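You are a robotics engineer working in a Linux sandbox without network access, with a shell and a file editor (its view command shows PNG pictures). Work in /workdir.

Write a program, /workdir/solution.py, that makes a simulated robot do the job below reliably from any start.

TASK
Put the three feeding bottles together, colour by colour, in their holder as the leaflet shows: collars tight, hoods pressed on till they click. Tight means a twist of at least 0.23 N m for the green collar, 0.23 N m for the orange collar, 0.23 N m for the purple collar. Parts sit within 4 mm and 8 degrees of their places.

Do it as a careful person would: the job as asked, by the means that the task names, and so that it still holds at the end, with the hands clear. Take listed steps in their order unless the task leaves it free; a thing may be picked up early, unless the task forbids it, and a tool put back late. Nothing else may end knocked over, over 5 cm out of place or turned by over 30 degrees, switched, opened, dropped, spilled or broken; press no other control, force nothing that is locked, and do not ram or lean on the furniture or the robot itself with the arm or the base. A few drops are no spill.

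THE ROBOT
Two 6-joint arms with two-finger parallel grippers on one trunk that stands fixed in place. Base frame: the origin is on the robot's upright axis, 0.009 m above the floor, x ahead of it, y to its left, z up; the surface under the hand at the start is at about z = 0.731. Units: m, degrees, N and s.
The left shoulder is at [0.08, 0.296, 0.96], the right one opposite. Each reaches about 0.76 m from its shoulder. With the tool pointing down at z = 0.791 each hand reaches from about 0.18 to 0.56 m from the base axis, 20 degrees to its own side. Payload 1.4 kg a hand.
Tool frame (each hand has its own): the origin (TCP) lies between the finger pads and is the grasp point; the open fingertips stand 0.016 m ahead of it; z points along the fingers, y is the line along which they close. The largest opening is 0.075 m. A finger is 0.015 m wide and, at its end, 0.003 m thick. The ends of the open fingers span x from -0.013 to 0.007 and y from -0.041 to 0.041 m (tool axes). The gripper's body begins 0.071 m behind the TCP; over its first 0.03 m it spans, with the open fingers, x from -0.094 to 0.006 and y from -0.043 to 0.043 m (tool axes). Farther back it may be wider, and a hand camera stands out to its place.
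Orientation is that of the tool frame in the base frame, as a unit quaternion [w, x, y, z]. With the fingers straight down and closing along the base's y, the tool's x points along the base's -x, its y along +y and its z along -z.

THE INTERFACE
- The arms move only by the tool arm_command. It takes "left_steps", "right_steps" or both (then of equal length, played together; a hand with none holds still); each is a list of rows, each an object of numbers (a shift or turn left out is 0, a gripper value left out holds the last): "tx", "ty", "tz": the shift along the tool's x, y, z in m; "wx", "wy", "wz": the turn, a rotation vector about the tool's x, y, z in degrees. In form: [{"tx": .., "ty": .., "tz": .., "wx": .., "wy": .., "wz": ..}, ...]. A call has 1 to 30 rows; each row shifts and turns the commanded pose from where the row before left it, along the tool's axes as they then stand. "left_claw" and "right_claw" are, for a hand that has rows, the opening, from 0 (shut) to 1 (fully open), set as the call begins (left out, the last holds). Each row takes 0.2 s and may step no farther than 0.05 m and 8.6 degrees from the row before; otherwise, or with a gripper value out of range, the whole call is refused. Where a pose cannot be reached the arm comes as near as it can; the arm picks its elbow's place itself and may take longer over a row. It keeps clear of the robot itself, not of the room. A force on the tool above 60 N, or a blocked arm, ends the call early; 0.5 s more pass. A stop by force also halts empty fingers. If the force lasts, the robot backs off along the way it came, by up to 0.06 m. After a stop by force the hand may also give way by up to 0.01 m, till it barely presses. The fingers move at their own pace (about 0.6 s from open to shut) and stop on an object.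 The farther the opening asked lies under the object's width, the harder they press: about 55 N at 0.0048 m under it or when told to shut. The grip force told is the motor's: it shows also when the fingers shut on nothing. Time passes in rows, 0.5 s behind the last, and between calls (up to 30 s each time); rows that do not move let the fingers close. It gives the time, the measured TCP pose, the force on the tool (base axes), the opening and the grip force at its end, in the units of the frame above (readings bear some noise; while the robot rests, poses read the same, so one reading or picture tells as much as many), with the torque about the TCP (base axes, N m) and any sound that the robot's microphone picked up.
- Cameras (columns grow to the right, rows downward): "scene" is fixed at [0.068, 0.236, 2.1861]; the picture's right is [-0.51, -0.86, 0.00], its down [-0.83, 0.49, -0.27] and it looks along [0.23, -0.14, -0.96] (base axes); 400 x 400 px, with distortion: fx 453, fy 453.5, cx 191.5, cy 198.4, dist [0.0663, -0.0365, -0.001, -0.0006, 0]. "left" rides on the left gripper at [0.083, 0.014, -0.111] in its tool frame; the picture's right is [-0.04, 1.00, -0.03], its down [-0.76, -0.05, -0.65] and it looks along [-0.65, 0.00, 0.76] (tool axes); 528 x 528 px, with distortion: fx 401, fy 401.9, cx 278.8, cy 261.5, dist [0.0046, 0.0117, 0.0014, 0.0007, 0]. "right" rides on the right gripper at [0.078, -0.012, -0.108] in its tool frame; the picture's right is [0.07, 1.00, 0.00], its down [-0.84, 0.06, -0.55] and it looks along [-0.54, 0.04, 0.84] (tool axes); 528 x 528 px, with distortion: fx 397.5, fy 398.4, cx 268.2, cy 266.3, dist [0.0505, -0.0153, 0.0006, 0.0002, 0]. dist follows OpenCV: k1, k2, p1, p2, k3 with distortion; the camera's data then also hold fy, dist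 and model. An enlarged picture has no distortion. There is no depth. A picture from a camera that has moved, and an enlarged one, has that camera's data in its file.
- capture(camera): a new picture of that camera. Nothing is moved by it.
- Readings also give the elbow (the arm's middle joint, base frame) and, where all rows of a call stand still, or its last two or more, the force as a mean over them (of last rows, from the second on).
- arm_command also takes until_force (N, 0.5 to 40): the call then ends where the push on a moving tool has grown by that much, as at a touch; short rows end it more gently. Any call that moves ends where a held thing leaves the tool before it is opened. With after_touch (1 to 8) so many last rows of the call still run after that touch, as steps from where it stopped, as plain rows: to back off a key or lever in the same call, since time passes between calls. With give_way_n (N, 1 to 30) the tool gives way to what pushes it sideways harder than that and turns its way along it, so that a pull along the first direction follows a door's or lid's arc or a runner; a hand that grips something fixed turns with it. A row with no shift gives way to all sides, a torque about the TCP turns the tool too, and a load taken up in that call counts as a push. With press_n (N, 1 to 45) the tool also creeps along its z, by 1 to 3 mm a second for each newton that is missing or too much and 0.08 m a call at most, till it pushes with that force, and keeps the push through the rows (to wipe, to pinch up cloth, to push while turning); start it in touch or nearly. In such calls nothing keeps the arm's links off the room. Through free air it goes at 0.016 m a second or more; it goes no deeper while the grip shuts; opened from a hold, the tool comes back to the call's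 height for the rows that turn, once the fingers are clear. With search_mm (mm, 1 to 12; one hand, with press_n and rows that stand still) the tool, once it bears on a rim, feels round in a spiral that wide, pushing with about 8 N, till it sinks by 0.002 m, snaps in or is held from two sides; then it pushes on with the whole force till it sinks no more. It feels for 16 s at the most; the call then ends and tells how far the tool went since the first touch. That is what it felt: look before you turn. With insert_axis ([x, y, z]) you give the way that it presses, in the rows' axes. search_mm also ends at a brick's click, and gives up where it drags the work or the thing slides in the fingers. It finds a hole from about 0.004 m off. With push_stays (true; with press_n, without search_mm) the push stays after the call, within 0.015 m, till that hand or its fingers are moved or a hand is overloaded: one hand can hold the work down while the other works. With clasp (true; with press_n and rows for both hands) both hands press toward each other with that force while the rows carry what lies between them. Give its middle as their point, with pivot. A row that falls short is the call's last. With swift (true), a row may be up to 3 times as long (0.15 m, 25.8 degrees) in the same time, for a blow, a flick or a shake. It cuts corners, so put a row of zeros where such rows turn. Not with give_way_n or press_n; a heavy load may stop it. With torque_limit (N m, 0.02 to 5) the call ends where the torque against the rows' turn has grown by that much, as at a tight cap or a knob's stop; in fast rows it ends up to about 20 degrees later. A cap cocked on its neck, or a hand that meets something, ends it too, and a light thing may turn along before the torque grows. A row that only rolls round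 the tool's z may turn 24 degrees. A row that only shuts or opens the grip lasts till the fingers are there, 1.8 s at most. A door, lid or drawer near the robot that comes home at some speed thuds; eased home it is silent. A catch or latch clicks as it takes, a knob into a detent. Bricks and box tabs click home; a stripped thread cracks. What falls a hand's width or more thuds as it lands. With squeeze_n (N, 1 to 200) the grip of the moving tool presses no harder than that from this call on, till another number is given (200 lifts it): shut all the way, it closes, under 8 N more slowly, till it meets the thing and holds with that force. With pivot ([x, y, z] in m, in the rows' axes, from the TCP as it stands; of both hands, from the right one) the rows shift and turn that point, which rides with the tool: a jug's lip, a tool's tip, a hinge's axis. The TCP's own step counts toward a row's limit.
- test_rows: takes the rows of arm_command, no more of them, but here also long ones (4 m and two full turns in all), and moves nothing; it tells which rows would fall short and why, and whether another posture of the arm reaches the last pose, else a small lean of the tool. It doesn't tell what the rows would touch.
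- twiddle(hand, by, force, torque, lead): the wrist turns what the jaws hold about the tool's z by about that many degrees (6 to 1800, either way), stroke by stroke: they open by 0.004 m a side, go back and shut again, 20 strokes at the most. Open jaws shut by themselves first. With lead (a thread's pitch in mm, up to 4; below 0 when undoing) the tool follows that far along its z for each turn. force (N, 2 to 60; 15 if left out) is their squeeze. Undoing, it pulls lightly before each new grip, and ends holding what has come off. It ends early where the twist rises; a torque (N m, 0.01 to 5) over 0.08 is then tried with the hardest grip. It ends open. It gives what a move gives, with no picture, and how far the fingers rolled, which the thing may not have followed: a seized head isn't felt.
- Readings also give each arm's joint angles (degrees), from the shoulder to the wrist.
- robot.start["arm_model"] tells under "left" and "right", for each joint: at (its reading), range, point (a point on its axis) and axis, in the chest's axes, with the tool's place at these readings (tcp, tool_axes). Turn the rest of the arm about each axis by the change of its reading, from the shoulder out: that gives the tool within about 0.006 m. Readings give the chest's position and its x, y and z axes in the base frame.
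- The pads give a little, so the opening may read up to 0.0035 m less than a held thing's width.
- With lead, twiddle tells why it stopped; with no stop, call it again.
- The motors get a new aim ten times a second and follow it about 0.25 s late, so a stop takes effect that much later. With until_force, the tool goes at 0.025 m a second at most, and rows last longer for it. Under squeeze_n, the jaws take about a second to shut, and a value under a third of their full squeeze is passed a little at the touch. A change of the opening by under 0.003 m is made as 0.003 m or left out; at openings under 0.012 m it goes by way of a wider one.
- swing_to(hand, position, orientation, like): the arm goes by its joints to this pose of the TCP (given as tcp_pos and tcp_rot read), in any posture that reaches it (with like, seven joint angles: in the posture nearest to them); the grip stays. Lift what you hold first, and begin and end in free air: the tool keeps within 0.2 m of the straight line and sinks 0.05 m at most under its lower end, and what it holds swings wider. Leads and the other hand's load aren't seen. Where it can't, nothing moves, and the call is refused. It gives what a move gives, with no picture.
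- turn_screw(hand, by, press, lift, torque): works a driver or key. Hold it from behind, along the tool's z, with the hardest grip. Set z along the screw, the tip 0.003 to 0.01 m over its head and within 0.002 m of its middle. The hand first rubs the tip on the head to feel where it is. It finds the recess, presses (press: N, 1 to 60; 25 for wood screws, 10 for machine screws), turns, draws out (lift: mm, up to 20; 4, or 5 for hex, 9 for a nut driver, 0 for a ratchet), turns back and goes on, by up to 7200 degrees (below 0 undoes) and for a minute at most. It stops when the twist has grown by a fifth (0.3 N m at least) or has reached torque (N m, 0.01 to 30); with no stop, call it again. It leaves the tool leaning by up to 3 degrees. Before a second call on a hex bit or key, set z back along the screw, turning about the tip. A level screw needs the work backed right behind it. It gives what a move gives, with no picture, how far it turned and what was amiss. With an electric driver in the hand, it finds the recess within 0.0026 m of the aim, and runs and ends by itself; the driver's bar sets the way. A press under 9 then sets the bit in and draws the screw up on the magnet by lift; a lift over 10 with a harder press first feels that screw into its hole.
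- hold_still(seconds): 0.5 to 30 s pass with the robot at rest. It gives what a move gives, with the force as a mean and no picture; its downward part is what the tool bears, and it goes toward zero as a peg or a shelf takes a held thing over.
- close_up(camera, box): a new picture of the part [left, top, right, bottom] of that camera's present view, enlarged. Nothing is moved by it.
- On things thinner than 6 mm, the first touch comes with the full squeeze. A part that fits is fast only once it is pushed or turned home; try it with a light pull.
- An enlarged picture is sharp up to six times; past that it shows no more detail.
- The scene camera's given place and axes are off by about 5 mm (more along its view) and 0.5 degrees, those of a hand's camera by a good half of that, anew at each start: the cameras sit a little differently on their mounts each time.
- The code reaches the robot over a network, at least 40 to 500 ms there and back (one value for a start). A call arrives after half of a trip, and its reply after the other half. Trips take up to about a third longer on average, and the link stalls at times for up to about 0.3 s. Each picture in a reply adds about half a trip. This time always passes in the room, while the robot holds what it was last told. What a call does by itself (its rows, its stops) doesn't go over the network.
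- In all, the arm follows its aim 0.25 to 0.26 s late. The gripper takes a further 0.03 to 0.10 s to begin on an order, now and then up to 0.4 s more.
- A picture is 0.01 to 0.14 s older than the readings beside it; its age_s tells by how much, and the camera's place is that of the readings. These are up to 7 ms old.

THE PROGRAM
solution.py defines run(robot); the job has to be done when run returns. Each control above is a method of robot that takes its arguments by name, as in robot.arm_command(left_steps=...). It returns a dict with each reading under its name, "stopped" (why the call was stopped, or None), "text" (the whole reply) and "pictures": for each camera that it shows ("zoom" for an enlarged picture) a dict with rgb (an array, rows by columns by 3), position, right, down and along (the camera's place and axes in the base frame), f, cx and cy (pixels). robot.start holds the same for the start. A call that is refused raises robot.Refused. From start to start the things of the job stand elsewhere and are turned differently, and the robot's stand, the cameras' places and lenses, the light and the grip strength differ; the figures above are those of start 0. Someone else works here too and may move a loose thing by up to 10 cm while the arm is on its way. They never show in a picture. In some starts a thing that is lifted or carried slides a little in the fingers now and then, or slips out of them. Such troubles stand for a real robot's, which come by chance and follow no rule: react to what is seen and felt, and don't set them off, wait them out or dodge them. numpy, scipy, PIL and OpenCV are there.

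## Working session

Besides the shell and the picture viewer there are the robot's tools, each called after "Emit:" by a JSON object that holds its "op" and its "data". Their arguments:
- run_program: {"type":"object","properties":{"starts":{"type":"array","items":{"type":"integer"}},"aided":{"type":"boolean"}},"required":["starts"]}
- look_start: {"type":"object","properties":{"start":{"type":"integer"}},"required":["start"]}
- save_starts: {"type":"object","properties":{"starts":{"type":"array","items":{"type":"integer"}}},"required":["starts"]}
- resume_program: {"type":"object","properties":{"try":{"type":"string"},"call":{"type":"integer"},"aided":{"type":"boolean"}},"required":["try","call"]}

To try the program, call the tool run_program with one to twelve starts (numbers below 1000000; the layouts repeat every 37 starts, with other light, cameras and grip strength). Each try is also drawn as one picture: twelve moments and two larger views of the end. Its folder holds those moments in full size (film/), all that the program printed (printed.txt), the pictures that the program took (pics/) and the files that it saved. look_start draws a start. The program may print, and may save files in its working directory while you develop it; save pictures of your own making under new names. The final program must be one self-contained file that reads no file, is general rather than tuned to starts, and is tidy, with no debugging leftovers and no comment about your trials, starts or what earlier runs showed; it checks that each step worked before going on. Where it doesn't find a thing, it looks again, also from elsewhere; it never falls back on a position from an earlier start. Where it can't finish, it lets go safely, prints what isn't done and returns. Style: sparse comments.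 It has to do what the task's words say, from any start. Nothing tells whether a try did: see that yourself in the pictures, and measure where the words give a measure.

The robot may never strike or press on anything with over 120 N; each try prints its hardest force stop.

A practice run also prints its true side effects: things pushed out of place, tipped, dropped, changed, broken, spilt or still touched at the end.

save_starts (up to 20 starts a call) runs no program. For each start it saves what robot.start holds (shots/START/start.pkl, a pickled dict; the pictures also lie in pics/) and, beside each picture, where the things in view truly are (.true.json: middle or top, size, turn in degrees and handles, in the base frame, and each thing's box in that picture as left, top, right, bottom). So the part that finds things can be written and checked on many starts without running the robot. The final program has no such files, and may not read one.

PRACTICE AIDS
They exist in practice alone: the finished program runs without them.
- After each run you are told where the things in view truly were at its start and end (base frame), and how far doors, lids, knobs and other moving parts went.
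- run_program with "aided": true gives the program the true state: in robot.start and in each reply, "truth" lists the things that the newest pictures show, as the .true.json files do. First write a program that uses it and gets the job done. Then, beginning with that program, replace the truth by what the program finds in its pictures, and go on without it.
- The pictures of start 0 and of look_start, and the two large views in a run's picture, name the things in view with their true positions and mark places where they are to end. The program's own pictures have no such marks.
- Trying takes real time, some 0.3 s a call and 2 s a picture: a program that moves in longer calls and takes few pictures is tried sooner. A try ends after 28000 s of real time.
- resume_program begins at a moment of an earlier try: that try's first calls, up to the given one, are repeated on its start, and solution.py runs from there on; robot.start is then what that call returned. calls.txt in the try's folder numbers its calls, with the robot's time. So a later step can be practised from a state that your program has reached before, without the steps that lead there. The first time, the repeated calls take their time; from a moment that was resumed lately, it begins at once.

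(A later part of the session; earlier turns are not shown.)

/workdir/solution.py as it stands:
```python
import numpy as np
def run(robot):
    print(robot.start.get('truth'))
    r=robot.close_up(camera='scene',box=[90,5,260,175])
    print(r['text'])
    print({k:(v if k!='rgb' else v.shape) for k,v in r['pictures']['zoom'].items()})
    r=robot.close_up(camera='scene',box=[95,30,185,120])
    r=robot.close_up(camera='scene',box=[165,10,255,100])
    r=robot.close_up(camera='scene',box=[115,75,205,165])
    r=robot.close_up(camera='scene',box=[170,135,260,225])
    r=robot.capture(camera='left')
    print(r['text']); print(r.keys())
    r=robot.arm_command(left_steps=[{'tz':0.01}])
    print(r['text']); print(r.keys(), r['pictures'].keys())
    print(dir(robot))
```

```bash
cd /workdir; ls -R runs/004_start5; cat runs/004_start5/calls.txt; python3 -c "
from PIL import Image
import glob,numpy as np
fs=sorted(glob.glob('runs/004_start5/pics/*zoom*.png'));print(fs)
ims=[np.array(Image.open(f).convert('RGB').resize((700,700),Image.LANCZOS)) for f in fs[:4]]
Image.fromarray(np.vstack([np.hstack(ims[:2]),np.hstack(ims[2:4])])).save('tmp/a.png')"
```

```text
runs/004_start5:
calls.txt
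film
film.png
pics
printed.txt
solution.py

runs/004_start5/film:
00_0s.png
01_0s.png
02_0s.png
03_0s.png
04_0s.png
05_0s.png
06_3s.png
07_3s.png
08_3s.png
09_3s.png
10_3s.png
11_3s.png

runs/004_start5/pics:
000_left.json
000_left.png
000_right.json
000_right.png
000_scene.json
000_scene.png
001_zoom.json
001_zoom.png
002_zoom.json
002_zoom.png
003_zoom.json
003_zoom.png
004_zoom.json
004_zoom.png
005_zoom.json
005_zoom.png
006_left.json
006_left.png
1 0.1 s close_up
2 0.5 s close_up
3 0.8 s close_up
4 1.1 s close_up
5 1.4 s close_up
6 1.8 s capture
7 2.9 s arm_command
['runs/004_start5/pics/001_zoom.png', 'runs/004_start5/pics/002_zoom.png', 'runs/004_start5/pics/003_zoom.png', 'runs/004_start5/pics/004_zoom.png', 'runs/004_start5/pics/005_zoom.png']
```

View /workdir/tmp/a.png

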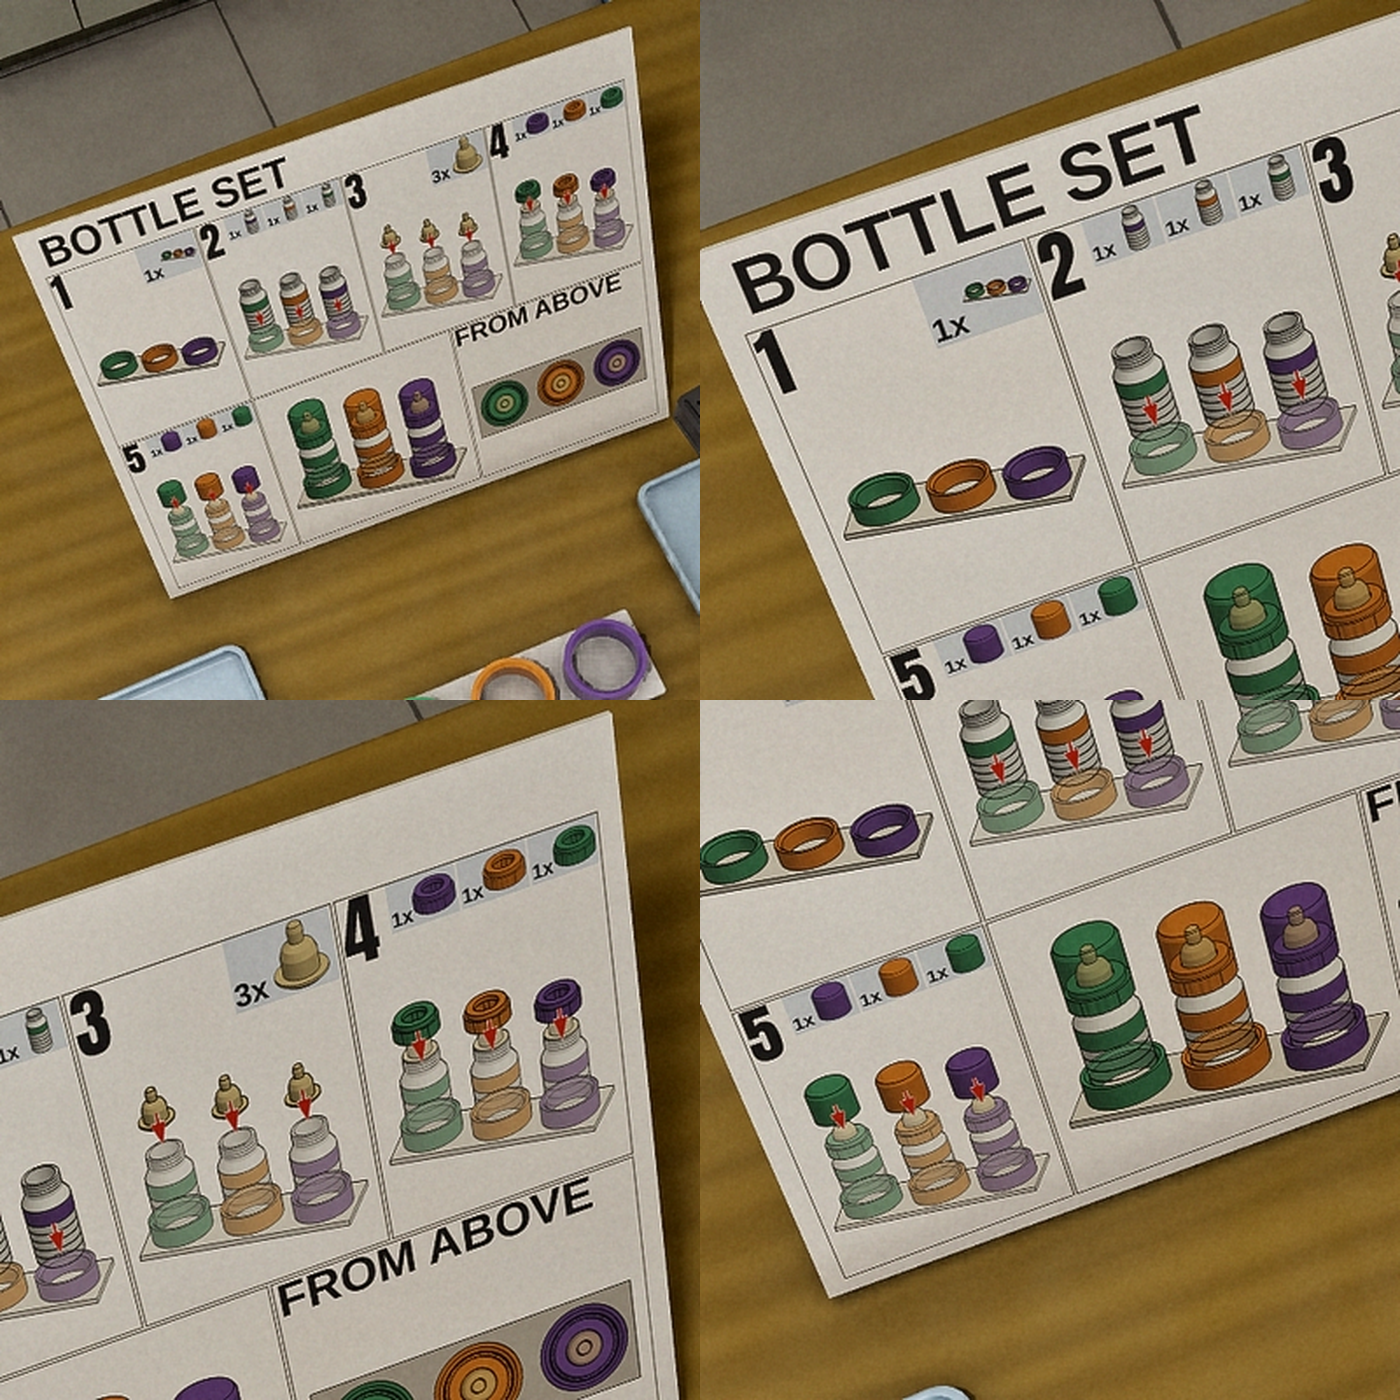

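View /workdir/runs/004_start5/film.png

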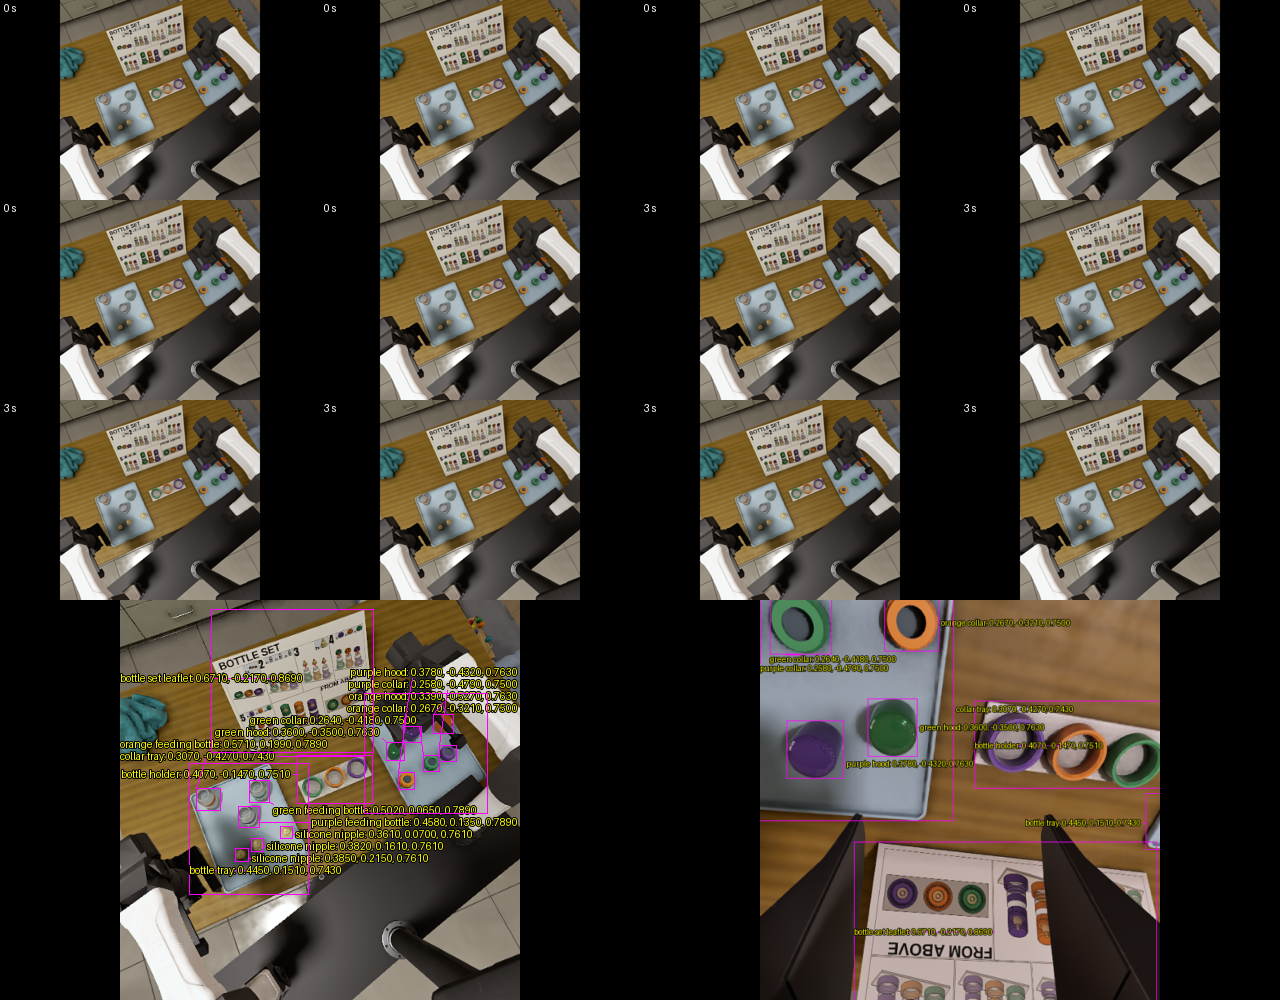

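```bash
cd /workdir; cat > dev/stats.py <<'E'
import pickle,numpy as np,json
np.set_printoptions(precision=3,suppress=True,linewidth=200)
rel={}
for s in range(37):
    d=pickle.load(open(f'shots/{s}/start.pkl','rb'))
    t=json.load(open(f'shots/{s}/pics/000_scene.true.json'))['things']
    T={x['name']:x for x in t}
    H=T['bottle holder']
    L=np.array([.06,.3]);R=np.array([.06,-.3])
    def rr(k,b): 
        v=[np.linalg.norm(np.array(x['centre'][:2])-b) for x in t if x['name'].endswith(k)]
        return '%.2f-%.2f'%(min(v),max(v))
    a=np.radians(H['yaw']);u=np.array([np.cos(a),np.sin(a)]);c=np.array(H['centre'][:2])
    rings=[c+u*k*.075 for k in(-1,0,1)]
    sz=lambda k:[int(round(v*1000)) for v in T[k]['size']]
    P=np.array([x['centre'][:2] for x in t if x['size'][0]<.06]);D=np.linalg.norm(P[:,None]-P[None],axis=2)+np.eye(len(P))
    print(s,sz('bottle holder'),sz('green feeding bottle')[1:],sz('silicone nipple')[1:],sz('green collar')[1:],sz('green hood')[1:],H['foot_top_z'][0],'b',rr('bottle',L),'n',rr('nipple',L),'c',rr('collar',R),'h',rr('hood',R),'ringL %.2f'%max(np.linalg.norm(r-L) for r in rings),'ringR %.2f'%max(np.linalg.norm(r-R) for r in rings),'tilt',max(x['tilt'] for x in t),'mind %.3f'%D.min())
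E
python3 dev/stats.py
```

```text
0 [223, 73, 29] [48, 96] [36, 40] [47, 19] [48, 44] 0.731 b 0.43-0.51 n 0.31-0.37 c 0.36-0.39 h 0.48-0.52 ringL 0.54 ringR 0.65 tilt 0 mind 0.061
1 [248, 81, 32] [53, 107] [40, 44] [52, 21] [53, 49] 0.735 b 0.53-0.64 n 0.43-0.45 c 0.29-0.34 h 0.44-0.44 ringL 0.70 ringR 0.49 tilt 0 mind 0.069
2 [250, 82, 32] [54, 108] [40, 45] [53, 22] [53, 49] 0.737 b 0.50-0.59 n 0.37-0.41 c 0.35-0.42 h 0.48-0.50 ringL 0.56 ringR 0.67 tilt 0 mind 0.070
3 [246, 81, 32] [53, 106] [40, 44] [52, 21] [53, 48] 0.748 b 0.49-0.59 n 0.40-0.41 c 0.36-0.38 h 0.49-0.52 ringL 0.64 ringR 0.60 tilt 0 mind 0.071
4 [236, 77, 31] [51, 102] [38, 42] [50, 20] [50, 46] 0.734 b 0.40-0.46 n 0.26-0.30 c 0.34-0.37 h 0.48-0.50 ringL 0.53 ringR 0.62 tilt 0 mind 0.064
5 [225, 74, 29] [49, 97] [36, 40] [48, 19] [48, 44] 0.737 b 0.43-0.52 n 0.34-0.38 c 0.21-0.27 h 0.30-0.36 ringL 0.62 ringR 0.43 tilt 0 mind 0.054
6 [241, 79, 31] [52, 104] [39, 43] [51, 21] [52, 47] 0.739 b 0.50-0.56 n 0.37-0.40 c 0.36-0.38 h 0.45-0.48 ringL 0.67 ringR 0.58 tilt 0 mind 0.052
7 [223, 73, 29] [48, 96] [36, 40] [47, 19] [48, 44] 0.749 b 0.45-0.48 n 0.32-0.33 c 0.26-0.28 h 0.37-0.38 ringL 0.58 ringR 0.51 tilt 0 mind 0.057
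8 [232, 76, 30] [50, 100] [37, 41] [49, 20] [50, 45] 0.739 b 0.39-0.43 n 0.26-0.27 c 0.37-0.39 h 0.48-0.52 ringL 0.52 ringR 0.62 tilt 0 mind 0.063
9 [216, 71, 28] [47, 93] [35, 39] [46, 19] [46, 42] 0.742 b 0.35-0.46 n 0.25-0.28 c 0.29-0.32 h 0.41-0.43 ringL 0.50 ringR 0.56 tilt 0 mind 0.065
10 [251, 82, 32] [54, 108] [40, 45] [53, 22] [54, 49] 0.748 b 0.37-0.47 n 0.26-0.29 c 0.29-0.32 h 0.43-0.45 ringL 0.50 ringR 0.57 tilt 0 mind 0.066
11 [228, 75, 29] [49, 98] [36, 41] [48, 20] [49, 45] 0.735 b 0.37-0.47 n 0.25-0.32 c 0.38-0.43 h 0.50-0.55 ringL 0.44 ringR 0.69 tilt 0 mind 0.055
12 [248, 81, 32] [53, 107] [40, 44] [52, 21] [53, 49] 0.742 b 0.32-0.37 n 0.20-0.24 c 0.31-0.36 h 0.43-0.47 ringL 0.50 ringR 0.54 tilt 0 mind 0.062
13 [241, 79, 31] [52, 104] [39, 43] [51, 21] [52, 47] 0.749 b 0.35-0.44 n 0.24-0.28 c 0.32-0.33 h 0.43-0.45 ringL 0.44 ringR 0.63 tilt 0 mind 0.054
14 [245, 80, 32] [53, 106] [39, 44] [52, 21] [52, 48] 0.74 b 0.36-0.42 n 0.23-0.29 c 0.37-0.41 h 0.51-0.52 ringL 0.48 ringR 0.60 tilt 0 mind 0.056
15 [215, 70, 28] [46, 93] [34, 38] [45, 19] [46, 42] 0.735 b 0.43-0.50 n 0.33-0.35 c 0.42-0.44 h 0.53-0.57 ringL 0.59 ringR 0.64 tilt 0 mind 0.057
16 [232, 76, 30] [50, 100] [37, 41] [49, 20] [50, 45] 0.73 b 0.43-0.52 n 0.31-0.35 c 0.36-0.37 h 0.46-0.52 ringL 0.54 ringR 0.67 tilt 0 mind 0.059
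17 [218, 71, 28] [47, 94] [35, 39] [46, 19] [47, 43] 0.74 b 0.40-0.50 n 0.29-0.34 c 0.47-0.51 h 0.57-0.61 ringL 0.58 ringR 0.65 tilt 0 mind 0.063
18 [243, 80, 31] [52, 105] [39, 43] [51, 21] [52, 48] 0.737 b 0.55-0.62 n 0.47-0.51 c 0.40-0.41 h 0.53-0.54 ringL 0.74 ringR 0.57 tilt 0 mind 0.063
19 [249, 81, 32] [54, 107] [40, 44] [52, 21] [53, 49] 0.73 b 0.55-0.66 n 0.45-0.46 c 0.35-0.42 h 0.48-0.53 ringL 0.72 ringR 0.60 tilt 0 mind 0.066
20 [229, 75, 30] [49, 99] [37, 41] [48, 20] [49, 45] 0.736 b 0.43-0.53 n 0.30-0.38 c 0.46-0.50 h 0.58-0.61 ringL 0.51 ringR 0.74 tilt 0 mind 0.052
21 [214, 70, 28] [46, 92] [34, 38] [45, 18] [46, 42] 0.739 b 0.48-0.60 n 0.38-0.40 c 0.29-0.30 h 0.39-0.43 ringL 0.64 ringR 0.50 tilt 0 mind 0.071
22 [227, 74, 29] [49, 98] [36, 41] [48, 20] [48, 44] 0.731 b 0.47-0.57 n 0.38-0.41 c 0.28-0.33 h 0.39-0.45 ringL 0.66 ringR 0.48 tilt 0 mind 0.062
23 [228, 75, 30] [49, 98] [37, 41] [48, 20] [49, 45] 0.748 b 0.41-0.49 n 0.30-0.34 c 0.21-0.23 h 0.31-0.34 ringL 0.53 ringR 0.49 tilt 0 mind 0.065
24 [229, 75, 30] [49, 99] [37, 41] [48, 20] [49, 45] 0.74 b 0.47-0.54 n 0.36-0.38 c 0.24-0.29 h 0.36-0.40 ringL 0.62 ringR 0.51 tilt 0 mind 0.065
25 [227, 74, 29] [49, 98] [36, 41] [48, 20] [49, 45] 0.747 b 0.51-0.60 n 0.44-0.45 c 0.39-0.41 h 0.50-0.51 ringL 0.70 ringR 0.57 tilt 0 mind 0.062
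26 [240, 79, 31] [52, 103] [38, 43] [51, 21] [51, 47] 0.748 b 0.38-0.46 n 0.27-0.30 c 0.25-0.30 h 0.37-0.41 ringL 0.55 ringR 0.51 tilt 0 mind 0.058
27 [218, 72, 28] [47, 94] [35, 39] [46, 19] [47, 43] 0.738 b 0.38-0.47 n 0.28-0.31 c 0.31-0.37 h 0.43-0.44 ringL 0.48 ringR 0.61 tilt 0 mind 0.062
28 [230, 75, 30] [50, 99] [37, 41] [49, 20] [49, 45] 0.738 b 0.31-0.39 n 0.19-0.24 c 0.34-0.38 h 0.44-0.46 ringL 0.41 ringR 0.62 tilt 0 mind 0.074
29 [246, 81, 32] [53, 106] [40, 44] [52, 21] [53, 48] 0.746 b 0.35-0.42 n 0.22-0.27 c 0.33-0.38 h 0.44-0.47 ringL 0.56 ringR 0.53 tilt 0 mind 0.066
30 [229, 75, 30] [49, 99] [37, 41] [48, 20] [49, 45] 0.734 b 0.38-0.50 n 0.28-0.33 c 0.27-0.32 h 0.39-0.41 ringL 0.63 ringR 0.45 tilt 0 mind 0.058
31 [223, 73, 29] [48, 96] [36, 40] [47, 19] [48, 44] 0.738 b 0.58-0.63 n 0.43-0.46 c 0.30-0.32 h 0.40-0.46 ringL 0.66 ringR 0.58 tilt 0 mind 0.067
32 [241, 79, 31] [52, 104] [39, 43] [51, 21] [52, 47] 0.74 b 0.33-0.44 n 0.23-0.26 c 0.40-0.44 h 0.51-0.55 ringL 0.49 ringR 0.67 tilt 0 mind 0.070
33 [219, 72, 28] [47, 94] [35, 39] [46, 19] [47, 43] 0.742 b 0.38-0.48 n 0.26-0.32 c 0.35-0.41 h 0.50-0.52 ringL 0.58 ringR 0.60 tilt 0 mind 0.064
34 [229, 75, 30] [49, 99] [37, 41] [48, 20] [49, 45] 0.743 b 0.42-0.54 n 0.32-0.36 c 0.27-0.30 h 0.40-0.44 ringL 0.55 ringR 0.58 tilt 0 mind 0.064
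35 [225, 74, 29] [48, 97] [36, 40] [47, 19] [48, 44] 0.731 b 0.53-0.60 n 0.43-0.47 c 0.31-0.39 h 0.44-0.47 ringL 0.61 ringR 0.63 tilt 0 mind 0.063
36 [247, 81, 32] [53, 106] [40, 44] [52, 21] [53, 48] 0.741 b 0.32-0.40 n 0.21-0.23 c 0.33-0.37 h 0.45-0.47 ringL 0.51 ringR 0.54 tilt 0 mind 0.057
```

```bash
cd /workdir; cat > dev/kin.py <<'E'
import numpy as np, cv2, pickle
from scipy.spatial.transform import Rotation as Rot
np.set_printoptions(precision=4,suppress=True,linewidth=200)
def rot(v): return cv2.Rodrigues(np.asarray(v,float))[0]
def rotvec(R): return Rot.from_matrix(R).as_rotvec()
def pose(R,p):
    T=np.eye(4);T[:3,:3]=R;T[:3,3]=p;return T
def inv(T): return pose(T[:3,:3].T,-T[:3,:3].T@T[:3,3])
def quat2R(q): return Rot.from_quat([q[1],q[2],q[3],q[0]]).as_matrix()
J=[0,1,3,4,5,6]
class Kin:
    def __init__(s,start,h):
        m=start['arm_model'][h];A=np.array(start['chest axes']).T;c=np.array(start['chest position'])
        s.q0=np.radians(m['at'])[J];s.lim=np.radians(m['range'])[J]
        s.pt=np.array(m['point'])[J]@A.T+c;s.ax=np.array(m['axis'])[J]@A.T
        s.ax/=np.linalg.norm(s.ax,axis=1)[:,None]
        s.T0=pose(Rot.from_matrix(A@np.array(m['tool_axes']).T).as_matrix(),A@m['tcp']+c)
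    def chain(s,q):
        T=np.eye(4);P=[];A=[]
        for i in range(6):
            P.append(T[:3,:3]@s.pt[i]+T[:3,3]);A.append(T[:3,:3]@s.ax[i])
            R=rot(s.ax[i]*(q[i]-s.q0[i]));T=T@pose(R,s.pt[i]-R@s.pt[i])
        return T@s.T0,np.array(P),np.array(A)
    def fk(s,q): return s.chain(q)[0]
    def ik(s,T,q):
        q=np.array(q,float)
        for _ in range(60):
            F,P,A=s.chain(q)
            e=np.r_[T[:3,3]-F[:3,3],.2*rotvec(T[:3,:3]@F[:3,:3].T)]
            if np.linalg.norm(e)<1e-6:break
            Jm=np.vstack([np.cross(A,F[:3,3]-P).T,.2*A.T])
            d=np.linalg.solve(Jm.T@Jm+1e-5*np.eye(6),Jm.T@e)
            q=np.clip(q+d*min(1,.4/np.abs(d).max()),s.lim[:,0],s.lim[:,1])
        return q,np.linalg.norm(e)
def ori(az,tilt,roll=0):
    R0=np.diag([-1.,1,-1])
    return rot([0,0,np.radians(az)])@rot([0,-np.radians(tilt),0])@R0@rot([0,0,np.radians(roll)])
def rows(A,B,step=.03,deg=6,n=None):
    d=B[:3,3]-A[:3,3];w=rotvec(A[:3,:3].T@B[:3,:3])
    n=n or max(1,int(np.ceil(max(np.linalg.norm(d)/step,np.degrees(np.linalg.norm(w))/deg))))
    out=[]
    for i in range(n):
        t=(A[:3,:3]@rot(w*i/n)).T@d/n;v=np.degrees(w)/n
        out.append(dict(zip(['tx','ty','tz','wx','wy','wz'],map(float,np.r_[t,v]))))
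    return out
def rd(r,h): return pose(quat2R(r[h+'_tcp_rot']),r[h+'_tcp_pos'])
def rq(r,h): return np.radians(r[h+'_joint angles'])[J]
E
cat > dev/e1.py <<'E'
def run(robot):
    h='left';K=Kin(robot.start,h);r=robot.start
    C=rd(r,h)
    def show(tag):
        T=rd(r,h);q=rq(r,h);F=K.fk(q);qc,e=K.ik(C,q)
        print(tag,'t',r['clock'],'read-cmd',np.round((T[:3,3]-C[:3,3])*1000,1),'dq',np.round(np.degrees(q-qc),2),'fk-read',np.round((F[:3,3]-T[:3,3])*1000,1),r[h+'_force'],r[h+'_moment'],r['stopped'])
    show('start')
    for i in range(3):
        r=robot.arm_command(left_steps=[{}]);show('zero')
    for p,o in [([.35,.2,.92],(0,0)),([.40,.2,.92],(0,0)),([.35,.2,.92],(0,0)),([.35,.15,.92],(0,0)),([.35,.2,.92],(0,0)),([.35,.2,.95],(0,0)),([.35,.2,.92],(0,0)),([.5,-.05,.95],(-35,35))]:
        B=pose(ori(*o),p);r=robot.arm_command(left_steps=rows(C,B));C=B;show(str(p))
        r=robot.arm_command(left_steps=[{}]*3);show('   zero')
    for ax in range(3):
      for sg in (1,-1):
        for i in range(5):
            B=C.copy();B[ax,3]+=.002*sg;r=robot.arm_command(left_steps=rows(C,B));C=B;show('step %d %d %s'%(ax,sg,r['left_tcp_pos']))
    print(robot.test_rows(left_steps=[{'tz':.3}])['text'])
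E
cat dev/kin.py dev/e1.py > solution.py
```

```text
(no output)
```

Emit:
{"op": "run_program", "data": {"starts": [5]}}

```text
start 5: the program ran to its end; ended at 53 s after 50 calls; force stops 0; side effects: none; picture: runs/005_start5/film.png
truly, at the start (base frame, m): bottle holder middle [0.407, -0.147, 0.751], turned -103.0 degrees; green feeding bottle middle [0.502, 0.065, 0.789], turned -175.0 degrees; silicone nipple middle [0.385, 0.215, 0.761], turned 131.0 degrees; orange feeding bottle middle [0.571, 0.199, 0.789], turned 170.0 degrees; silicone nipple middle [0.382, 0.161, 0.761], turned -77.0 degrees; purple feeding bottle middle [0.458, 0.135, 0.789], turned 7.0 degrees; silicone nipple middle [0.361, 0.07, 0.761], turned 161.0 degrees; green collar middle [0.264, -0.418, 0.75], turned -32.0 degrees; green hood middle [0.36, -0.35, 0.763], turned -111.0 degrees; orange collar middle [0.267, -0.321, 0.75], turned -39.0 degrees; orange hood middle [0.339, -0.527, 0.763], turned -10.0 degrees; purple collar middle [0.258, -0.479, 0.75], turned -162.0 degrees; purple hood middle [0.378, -0.432, 0.763], turned 24.0 degrees; collar tray middle [0.307, -0.427, 0.743], turned -101.0 degrees; bottle tray middle [0.445, 0.151, 0.743], turned -103.0 degrees; bottle set leaflet middle [0.671, -0.217, 0.869], turned -105.0 degrees
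truly, at the end (base frame, m): bottle holder middle [0.407, -0.147, 0.751], turned -103.0 degrees; green feeding bottle middle [0.502, 0.065, 0.789], turned -175.0 degrees; silicone nipple middle [0.385, 0.215, 0.761], turned 131.0 degrees; orange feeding bottle middle [0.571, 0.199, 0.789], turned 170.0 degrees; silicone nipple middle [0.382, 0.161, 0.761], turned -77.0 degrees; purple feeding bottle middle [0.458, 0.135, 0.789], turned 7.0 degrees; silicone nipple middle [0.361, 0.07, 0.761], turned 161.0 degrees; green collar middle [0.264, -0.418, 0.75], turned -32.0 degrees; green hood middle [0.36, -0.35, 0.763], turned -111.0 degrees; orange collar middle [0.267, -0.321, 0.75], turned -39.0 degrees; orange hood middle [0.339, -0.527, 0.763], turned -10.0 degrees; purple collar middle [0.258, -0.479, 0.75], turned -162.0 degrees; purple hood middle [0.378, -0.432, 0.763], turned 24.0 degrees; bottle set leaflet middle [0.671, -0.217, 0.869], turned -105.0 degrees; collar tray middle [0.307, -0.427, 0.743], turned -101.0 degrees; bottle tray middle [0.445, 0.151, 0.743], turned -103.0 degrees
, -1.2] [0.01, 0.05, 0.01] None
step 1 -1 [0.4952, -0.0443, 0.9343] t 41.4 read-cmd [ -4.8   1.7 -15.7] dq [ 0.08  1.17  0.66  0.62 -0.33  0.5 ] fk-read [-0.5 -0.2 -0.3] [0.2, -0.6, -0.6] [0.01, 0.02, 0.02] None
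step 1 -1 [0.4943, -0.0448, 0.9341] t 42.3 read-cmd [ -5.7   3.2 -15.9] dq [ 0.01  0.73  1.42  0.29 -0.43  0.45] fk-read [-0.3 -0.5 -0.1] [-0.7, 0.2, -1.1] [-0.03, 0.0, 0.01] None
step 1 -1 [0.4941, -0.0462, 0.9351] t 43.2 read-cmd [ -5.9   3.8 -14.9] dq [-0.07  0.29  2.   -0.05 -0.53  0.31] fk-read [-0.1 -0.4  0.1] [-1.2, 1.5, -1.7] [-0.03, -0.01, 0.01] None
step 2 1 [0.4963, -0.0479, 0.939] t 44.2 read-cmd [ -3.7   2.1 -13. ] dq [-0.07  0.21  1.91 -0.58 -0.53  0.31] fk-read [-0.3 -0.2  0.4] [-2.1, 1.0, -1.4] [-0.01, -0.02, 0.04] None
step 2 1 [0.4983, -0.0494, 0.944] t 45.2 read-cmd [ -1.7   0.6 -10. ] dq [-0.07  0.11  1.73 -1.01 -0.53  0.31] fk-read [-0.5 -0.2  0.1] [-2.1, 2.2, -1.6] [-0.02, -0.02, -0.01] None
step 2 1 [0.4984, -0.0496, 0.946] t 46.1 read-cmd [ -1.6   0.4 -10. ] dq [-0.07  0.01  1.96 -1.34 -0.53  0.31] fk-read [-0.1 -0.4  0.2] [-1.6, 1.5, -1.4] [-0.03, -0.02, 0.02] None
step 2 1 [0.4993, -0.0498, 0.9497] t 47.1 read-cmd [-0.7  0.2 -8.3] dq [-0.07  0.    1.82 -1.38 -0.53  0.31] fk-read [-0.4 -0.7 -0.4] [-2.4, 1.9, -0.9] [0.0, -0.03, -0.02] None
step 2 1 [0.5006, -0.0505, 0.9575] t 48.0 read-cmd [ 0.6 -0.5 -2.5] dq [-0.17 -0.12  0.79 -0.94 -0.53  0.31] fk-read [ 0.2 -0.3  0.4] [-2.1, 1.3, -1.0] [-0.04, -0.01, 0.01] None
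step 2 -1 [0.4999, -0.0508, 0.9576] t 49.0 read-cmd [-0.1 -0.8 -0.4] dq [-0.07  0.    0.22 -0.29 -0.53  0.31] fk-read [-0.2 -0.3 -0.5] [-0.5, 1.2, -0.9] [0.01, -0.04, -0.02] None
step 2 -1 [0.4998, -0.0501, 0.9567] t 49.9 read-cmd [-0.2 -0.1  0.7] dq [-0.07  0.01 -0.24  0.26 -0.53  0.31] fk-read [-0.6 -0.6  0.2] [1.3, -1.9, 1.1] [-0.01, 0.01, 0.02] None
step 2 -1 [0.4995, -0.0501, 0.9555] t 50.9 read-cmd [-0.5 -0.1  1.5] dq [-0.07  0.21 -0.77  0.79 -0.53  0.31] fk-read [-0.6 -0.4 -0.2] [1.6, -0.8, 0.7] [0.01, 0.04, 0.03] None
step 2 -1 [0.497, -0.0484, 0.9493] t 51.8 read-cmd [-3.   1.6 -2.7] dq [-0.07  0.21 -0.19  1.02 -0.53  0.31] fk-read [-0.3 -0.3  0.1] [1.7, -1.9, 1.0] [0.0, 0.08, -0.06] None
step 2 -1 [0.4976, -0.049, 0.9496] t 52.8 read-cmd [-2.4  1.  -0.4] dq [-0.07  0.29 -0.8   1.34 -0.53  0.31] fk-read [-0.3 -0.2  0.2] [0.9, -0.4, 0.6] [0.02, 0.04, -0.01] None
left hand would fall short: row 1 (row 1: the arm is stretched; short by 0.19 m and 0.0 degrees; no clear posture reaches the last pose from here)
```

```bash
cd /workdir; cat $(ls -d runs/* | tail -1)/printed.txt
```

```text
start t 0.0 read-cmd [0. 0. 0.] dq [-0.    0.08 -0.02  0.08  0.02 -0.01] fk-read [-0.2  0.1 -0.2] [0.5, 0.3, -0.6] [0.02, 0.0, 0.01] None
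zero t 0.8 read-cmd [-0.1  0.4  0. ] dq [-0.    0.08 -0.02  0.08  0.02 -0.01] fk-read [-0.1 -0.3 -0.2] [0.5, -0.5, 0.7] [-0.02, -0.01, -0.01] None
zero t 1.7 read-cmd [-0.1  0.4  0. ] dq [-0.    0.08 -0.02  0.08  0.02 -0.01] fk-read [-0.1 -0.3 -0.2] [-0.2, 1.0, 0.1] [-0.03, -0.02, 0.02] None
zero t 2.7 read-cmd [-0.1  0.4  0. ] dq [-0.    0.08 -0.02  0.08  0.02 -0.01] fk-read [-0.1 -0.3 -0.2] [-0.2, -0.3, -0.1] [0.0, 0.02, -0.02] None
[0.35, 0.2, 0.92] t 4.4 read-cmd [-6.1  5.5  4.9] dq [-0.32 -1.28  0.61  1.18  0.3  -1.54] fk-read [0.  0.1 0.1] [-0.6, 1.2, 1.0] [0.05, 0.05, -0.04] None
   zero t 5.8 read-cmd [-3.7  4.2  4.4] dq [-0.22 -1.28  0.61  0.58  0.3  -0.74] fk-read [-0.1 -0.4  0.2] [-0.4, 0.7, 0.0] [0.03, -0.02, -0.03] None
[0.4, 0.2, 0.92] t 6.9 read-cmd [-1.   0.9  2.2] dq [ 0.05 -2.02  2.2  -1.88  0.3   0.43] fk-read [-0.  -0.4  0.1] [-2.1, -0.3, -1.9] [0.0, -0.01, 0.04] None
   zero t 8.2 read-cmd [-4.4  1.9  3.1] dq [ 0.05 -1.92  2.   -0.88  0.3   0.13] fk-read [ 0.2 -0.3  0. ] [-2.0, 0.8, -0.5] [0.04, -0.05, 0.0] None
[0.35, 0.2, 0.92] t 9.4 read-cmd [-1.4  5.9 -2.2] dq [-0.62  1.22 -0.79  1.48  0.3  -1.14] fk-read [-0.2 -0.2  0.1] [1.9, -0.6, 1.0] [0.0, -0.02, -0.04] None
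   zero t 10.7 read-cmd [ 1.6  4.8 -2.7] dq [-0.62  1.22 -0.79  0.68  0.3  -0.94] fk-read [ 0.  -0.2 -0.1] [2.0, -0.5, 0.7] [0.03, 0.05, -0.01] None
[0.35, 0.15, 0.92] t 11.9 read-cmd [-3.9  6.7  1.5] dq [-0.44 -1.65  1.94 -0.59  0.2  -1.76] fk-read [-0.3 -0.1 -0.3] [-1.4, 1.0, -0.8] [0.02, -0.04, -0.01] None
   zero t 13.2 read-cmd [-3.9  6.1  1.2] dq [-0.44 -1.55  1.84 -0.59  0.2  -0.96] fk-read [ 0.1 -0.3 -0.1] [-2.4, 0.7, -1.2] [-0.01, 0.01, -0.03] None
[0.35, 0.2, 0.92] t 14.3 read-cmd [-3.   0.4 -6.1] dq [0.08 1.32 0.01 0.58 0.3  1.26] fk-read [-0.2  0.  -0.1] [1.5, -1.4, 0.7] [-0.02, 0.05, 0.07] None
   zero t 15.7 read-cmd [-2.4  1.3 -4.6] dq [0.08 1.02 0.01 0.48 0.3  0.36] fk-read [-0.1 -0.4 -0.2] [1.8, -0.5, 0.6] [-0.01, 0.03, 0.02] None
[0.35, 0.2, 0.95] t 16.6 read-cmd [  2.2   0.  -12.8] dq [-0.02  1.17  1.34 -2.11  0.3   0.36] fk-read [0.3 0.  0.4] [0.3, -1.0, -0.8] [0.01, -0.05, 0.0] None
   zero t 17.9 read-cmd [-2.   1.2 -9.7] dq [ 0.08  0.97  1.24 -0.91  0.3   0.36] fk-read [ 0.  -0.4 -0.4] [-0.3, -0.1, -0.3] [0.0, -0.03, 0.02] None
[0.35, 0.2, 0.92] t 18.9 read-cmd [-5.5  0.8  3.8] dq [ 0.28  0.02 -0.69  2.08  0.3   0.46] fk-read [ 0.3 -0.2  0.1] [1.1, 0.6, 0.7] [-0.02, 0.01, -0.01] None
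   zero t 20.2 read-cmd [-1.2 -0.7  2.6] dq [ 0.28  0.02 -0.69  0.98  0.3   0.46] fk-read [ 0.4 -0.1  0.5] [1.6, 0.1, 1.1] [0.02, 0.02, 0.01] None
[0.5, -0.05, 0.95] t 23.0 read-cmd [-8.1  3.9  4.4] dq [ 0.03 -1.51  1.2   1.35 -0.53  1.61] fk-read [-0.8 -0.6  0.1] [-3.5, 2.3, -0.4] [0.06, 0.05, 0.01] None
   zero t 24.4 read-cmd [-7.   3.5  5.2] dq [ 0.03 -1.31  0.8   1.35 -0.53  1.11] fk-read [-0.6 -0.8 -0.1] [-3.8, 2.5, -1.6] [0.02, 0.03, 0.01] None
step 0 1 [0.4941, -0.0472, 0.9553] t 25.3 read-cmd [-7.9  2.8  5.3] dq [ 0.17 -1.67  1.38  0.93 -0.45  1.12] fk-read [-0.7 -0.8  0.3] [-3.3, 3.9, -1.4] [0.0, 0.01, -0.01] None
step 0 1 [0.4969, -0.0481, 0.9561] t 26.2 read-cmd [-7.1  1.9  6.1] dq [ 0.11 -1.74  1.49  0.49 -0.37  1.04] fk-read [ 0.1 -0.1  0.3] [-4.0, 3.3, -2.6] [-0.03, 0.02, -0.01] None
step 0 1 [0.5001, -0.049, 0.9561] t 27.1 read-cmd [-5.9  1.   6.1] dq [ 0.15 -1.62  1.53  0.04 -0.29  0.95] fk-read [ 0.1 -0.4 -0.1] [-3.7, 2.8, -0.5] [-0.05, 0.05, 0.02] None
step 0 1 [0.5019, -0.0496, 0.9564] t 28.1 read-cmd [-6.1  0.4  6.4] dq [ 0.29 -1.92  2.1  -0.43 -0.21  0.87] fk-read [-0.3 -0.6 -0.2] [-4.2, 3.3, -2.0] [-0.04, 0.0, 0.0] None
step 0 1 [0.5059, -0.0524, 0.9598] t 29.0 read-cmd [-4.1 -2.4  9.8] dq [ 0.33 -1.84  1.51 -0.82 -0.13  0.88] fk-read [ 0.3 -0.1  0. ] [-3.8, 2.8, -2.3] [-0.02, -0.02, 0.02] None
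step 0 -1 [0.5058, -0.0524, 0.96] t 29.9 read-cmd [-2.2 -2.4 10. ] dq [ 0.19 -1.32  0.5  -0.43 -0.21  0.77] fk-read [ 0.4 -0.2  0.4] [-0.3, -2.0, 1.2] [0.0, 0.03, 0.04] None
step 0 -1 [0.5057, -0.0525, 0.9601] t 30.9 read-cmd [-0.3 -2.5 10.1] dq [ 0.15 -0.72 -0.47  0.04 -0.29  0.65] fk-read [-0.3 -0.7 -0.4] [1.1, -0.3, 1.2] [-0.01, -0.02, 0.0] None
step 0 -1 [0.5019, -0.0502, 0.9518] t 31.8 read-cmd [-2.1 -0.2  1.8] dq [ 0.01 -0.24 -0.11  0.49 -0.37  0.54] fk-read [-0.  -0.1  0.3] [1.7, -1.3, 1.3] [0.0, 0.0, -0.02] None
step 0 -1 [0.5008, -0.0507, 0.9512] t 32.7 read-cmd [-1.2 -0.7  1.2] dq [-0.03  0.33 -0.92  0.93 -0.45  0.42] fk-read [-0.1 -0.  -0.4] [2.5, -1.4, 1.3] [0.0, 0.06, 0.0] None
step 0 -1 [0.4972, -0.049, 0.9442] t 33.7 read-cmd [-2.8  1.  -5.8] dq [-0.07  0.89 -0.7   1.25 -0.53  0.31] fk-read [ 0.1 -0.2 -0.5] [3.4, -2.2, 2.1] [0.01, 0.05, 0.01] None
step 1 1 [0.4972, -0.0482, 0.9417] t 34.6 read-cmd [-2.8 -0.2 -8.3] dq [ 0.11  1.23 -0.98  1.39 -0.43  0.45] fk-read [-0.6 -0.4  0.3] [3.3, -2.5, 1.4] [0.02, 0.03, 0.0] None
step 1 1 [0.4971, -0.0469, 0.9396] t 35.5 read-cmd [ -2.9  -0.9 -10.4] dq [ 0.18  1.67 -1.34  1.52 -0.33  0.6 ] fk-read [-0.4 -0.6  0.3] [3.6, -2.9, 0.6] [-0.02, 0.05, -0.01] None
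step 1 1 [0.4963, -0.0449, 0.9351] t 36.5 read-cmd [ -3.7  -0.9 -14.9] dq [ 0.26  2.09 -1.18  1.54 -0.23  0.75] fk-read [-0.6 -0.5 -0.2] [3.2, -2.6, 1.5] [0.01, 0.03, 0.05] None
step 1 1 [0.4965, -0.0445, 0.9344] t 37.4 read-cmd [ -3.5  -2.5 -15.6] dq [ 0.34  2.41 -1.61  1.55 -0.12  0.89] fk-read [-0.1 -0.3  0.2] [3.7, -3.9, 0.6] [0.02, 0.07, 0.04] None
step 1 1 [0.4951, -0.0436, 0.9342] t 38.4 read-cmd [ -4.9  -3.6 -15.8] dq [ 0.53  2.32 -1.42  1.56 -0.02  0.94] fk-read [-0.1  0.   0.1] [3.8, -2.9, 0.3] [0.0, 0.01, 0.03] None
step 1 -1 [0.4953, -0.0438, 0.9344] t 39.3 read-cmd [ -4.7  -1.8 -15.6] dq [ 0.34  1.91 -0.81  1.15 -0.12  0.79] fk-read [ 0.3 -0.2  0.7] [2.5, -2.9, 1.3] [0.0, 0.03, 0.06] None
step 1 -1 [0.4953, -0.0439, 0.9343] t 40.3 read-cmd [ -4.7   0.1 -15.7] dq [ 0.16  1.59 -0.08  0.94 -0.23  0.65] fk-read [-0.   0.1 -0.3] [1.0, -1.9, -1.2] [0.01, 0.05, 0.01] None
step 1 -1 [0.4952, -0.0443, 0.9343] t 41.4 read-cmd [ -4.8   1.7 -15.7] dq [ 0.08  1.17  0.66  0.62 -0.33  0.5 ] fk-read [-0.5 -0.2 -0.3] [0.2, -0.6, -0.6] [0.01, 0.02, 0.02] None
step 1 -1 [0.4943, -0.0448, 0.9341] t 42.3 read-cmd [ -5.7   3.2 -15.9] dq [ 0.01  0.73  1.42  0.29 -0.43  0.45] fk-read [-0.3 -0.5 -0.1] [-0.7, 0.2, -1.1] [-0.03, 0.0, 0.01] None
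step 1 -1 [0.4941, -0.0462, 0.9351] t 43.2 read-cmd [ -5.9   3.8 -14.9] dq [-0.07  0.29  2.   -0.05 -0.53  0.31] fk-read [-0.1 -0.4  0.1] [-1.2, 1.5, -1.7] [-0.03, -0.01, 0.01] None
step 2 1 [0.4963, -0.0479, 0.939] t 44.2 read-cmd [ -3.7   2.1 -13. ] dq [-0.07  0.21  1.91 -0.58 -0.53  0.31] fk-read [-0.3 -0.2  0.4] [-2.1, 1.0, -1.4] [-0.01, -0.02, 0.04] None
step 2 1 [0.4983, -0.0494, 0.944] t 45.2 read-cmd [ -1.7   0.6 -10. ] dq [-0.07  0.11  1.73 -1.01 -0.53  0.31] fk-read [-0.5 -0.2  0.1] [-2.1, 2.2, -1.6] [-0.02, -0.02, -0.01] None
step 2 1 [0.4984, -0.0496, 0.946] t 46.1 read-cmd [ -1.6   0.4 -10. ] dq [-0.07  0.01  1.96 -1.34 -0.53  0.31] fk-read [-0.1 -0.4  0.2] [-1.6, 1.5, -1.4] [-0.03, -0.02, 0.02] None
step 2 1 [0.4993, -0.0498, 0.9497] t 47.1 read-cmd [-0.7  0.2 -8.3] dq [-0.07  0.    1.82 -1.38 -0.53  0.31] fk-read [-0.4 -0.7 -0.4] [-2.4, 1.9, -0.9] [0.0, -0.03, -0.02] None
step 2 1 [0.5006, -0.0505, 0.9575] t 48.0 read-cmd [ 0.6 -0.5 -2.5] dq [-0.17 -0.12  0.79 -0.94 -0.53  0.31] fk-read [ 0.2 -0.3  0.4] [-2.1, 1.3, -1.0] [-0.04, -0.01, 0.01] None
step 2 -1 [0.4999, -0.0508, 0.9576] t 49.0 read-cmd [-0.1 -0.8 -0.4] dq [-0.07  0.    0.22 -0.29 -0.53  0.31] fk-read [-0.2 -0.3 -0.5] [-0.5, 1.2, -0.9] [0.01, -0.04, -0.02] None
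step 2 -1 [0.4998, -0.0501, 0.9567] t 49.9 read-cmd [-0.2 -0.1  0.7] dq [-0.07  0.01 -0.24  0.26 -0.53  0.31] fk-read [-0.6 -0.6  0.2] [1.3, -1.9, 1.1] [-0.01, 0.01, 0.02] None
step 2 -1 [0.4995, -0.0501, 0.9555] t 50.9 read-cmd [-0.5 -0.1  1.5] dq [-0.07  0.21 -0.77  0.79 -0.53  0.31] fk-read [-0.6 -0.4 -0.2] [1.6, -0.8, 0.7] [0.01, 0.04, 0.03] None
step 2 -1 [0.497, -0.0484, 0.9493] t 51.8 read-cmd [-3.   1.6 -2.7] dq [-0.07  0.21 -0.19  1.02 -0.53  0.31] fk-read [-0.3 -0.3  0.1] [1.7, -1.9, 1.0] [0.0, 0.08, -0.06] None
step 2 -1 [0.4976, -0.049, 0.9496] t 52.8 read-cmd [-2.4  1.  -0.4] dq [-0.07  0.29 -0.8   1.34 -0.53  0.31] fk-read [-0.3 -0.2  0.2] [0.9, -0.4, 0.6] [0.02, 0.04, -0.01] None
left hand would fall short: row 1 (row 1: the arm is stretched; short by 0.19 m and 0.0 degrees; no clear posture reaches the last pose from here)
```

```bash
cd /workdir; cat > dev/e2.py <<'E'
import time
def path_rows(Ts):
    out=[]
    for A,B in zip(Ts,Ts[1:]): out+=rows(A,B,n=1)
    return out
def run(robot):
    h='left';K=Kin(robot.start,h);r=robot.start
    C=rd(r,h);rng=np.random.default_rng(0);log=[]
    DB=np.radians([1.0,2,-2,1.5,1.3,1.3])
    for p,o in [([.35,.2,.92],(0,0)),([.52,-.1,.92],(-35,35))]:
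        B=pose(ori(*o),p);r=robot.arm_command(left_steps=rows(C,B));C=B
        qc,e=K.ik(B,rq(r,h))
        for prof in [(10,1.5,.5,1),(10,2,.6,1),(10,2.6,.8,1),(20,1.5,.6,1),(20,2.2,.6,1),(12,1.5,.5,2)]:
            for rep in range(4):
                D=K.fk(qc+np.radians(rng.choice([-1,1],6)*[2,3,3,3,3,3]))
                r=robot.arm_command(left_steps=rows(C,D)+[{}]+rows(D,C))
                e0=(rd(r,h)[:3,3]-C[:3,3])*1000
                n,a0,a1,hold=prof
                Ts=[C]
                for i,a in enumerate(np.linspace(a0,a1,n)): Ts+=[K.fk(qc+DB*a*(-1)**i)]*hold
                r=robot.arm_command(left_steps=path_rows(Ts+[C]),swift=True)
                print(prof,r['clock'],np.round(e0),'->',np.round((rd(r,h)[:3,3]-C[:3,3])*1000,1),np.round(np.degrees(rq(r,h)-qc),2),r['stopped'])
    print(' '*2000)
E
cat dev/kin.py dev/e2.py > solution.py
```

```text
(no output)
```

Emit:
{"op": "run_program", "data": {"starts": [5]}}

```text
start 5: the program ran to its end; ended at 282 s after 98 calls; force stops 0; side effects: none; picture: runs/006_start5/film.png
truly, at the start (base frame, m): bottle holder middle [0.407, -0.147, 0.751], turned -103.0 degrees; green feeding bottle middle [0.502, 0.065, 0.789], turned -175.0 degrees; silicone nipple middle [0.385, 0.215, 0.761], turned 131.0 degrees; orange feeding bottle middle [0.571, 0.199, 0.789], turned 170.0 degrees; silicone nipple middle [0.382, 0.161, 0.761], turned -77.0 degrees; purple feeding bottle middle [0.458, 0.135, 0.789], turned 7.0 degrees; silicone nipple middle [0.361, 0.07, 0.761], turned 161.0 degrees; green collar middle [0.264, -0.418, 0.75], turned -32.0 degrees; green hood middle [0.36, -0.35, 0.763], turned -111.0 degrees; orange collar middle [0.267, -0.321, 0.75], turned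 -39.0 degrees; orange hood middle [0.339, -0.527, 0.763], turned -10.0 degrees; purple collar middle [0.258, -0.479, 0.75], turned -162.0 degrees; purple hood middle [0.378, -0.432, 0.763], turned 24.0 degrees; collar tray middle [0.307, -0.427, 0.743], turned -101.0 degrees; bottle tray middle [0.445, 0.151, 0.743], turned -103.0 degrees; bottle set leaflet middle [0.671, -0.217, 0.869], turned -105.0 degrees
truly, at the end (base frame, m): bottle holder middle [0.407, -0.147, 0.751], turned -103.0 degrees; green feeding bottle middle [0.502, 0.065, 0.789], turned -175.0 degrees; silicone nipple middle [0.385, 0.215, 0.761], turned 131.0 degrees; orange feeding bottle middle [0.571, 0.199, 0.789], turned 170.0 degrees; silicone nipple middle [0.382, 0.161, 0.761], turned -77.0 degrees; purple feeding bottle middle [0.458, 0.135, 0.789], turned 7.0 degrees; silicone nipple middle [0.361, 0.07, 0.761], turned 161.0 degrees; green collar middle [0.264, -0.418, 0.75], turned -32.0 degrees; green hood middle [0.36, -0.35, 0.763], turned -111.0 degrees; orange collar middle [0.267, -0.321, 0.75], turned -39.0 degrees; orange hood middle [0.339, -0.527, 0.763], turned -10.0 degrees; purple collar middle [0.258, -0.479, 0.75], turned -162.0 degrees; purple hood middle [0.378, -0.432, 0.763], turned 24.0 degrees; bottle set leaflet middle [0.671, -0.217, 0.869], turned -105.0 degrees; collar tray middle [0.307, -0.427, 0.743], turned -101.0 degrees; bottle tray middle [0.445, 0.151, 0.743], turned -103.0 degrees
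.2, 0.6, 1) 251.3 [-8.  3. 18.] -> [ 2.1  2.4 20.8] [-0.22 -5.34  6.86 -4.97  0.1   0.45] None
(12, 1.5, 0.5, 2) 258.9 [-6.  2.  9.] -> [ 1.2  5.1 14.7] [-0.42 -4.34  5.66 -3.67 -0.    0.45] None
(12, 1.5, 0.5, 2) 266.5 [ 3. 14. 13.] -> [ 0.2  4.2 14.8] [-0.32 -5.34  7.86 -4.97 -0.    0.65] None
(12, 1.5, 0.5, 2) 273.9 [-6. -3.  7.] -> [ 1.   4.6 16. ] [-0.32 -5.34  7.56 -4.87  0.1   0.45] None
(12, 1.5, 0.5, 2) 281.4 [10. 10. 24.] -> [ 2.   3.3 16.2] [-0.32 -4.34  5.66 -4.17  0.1   0.55] None
```

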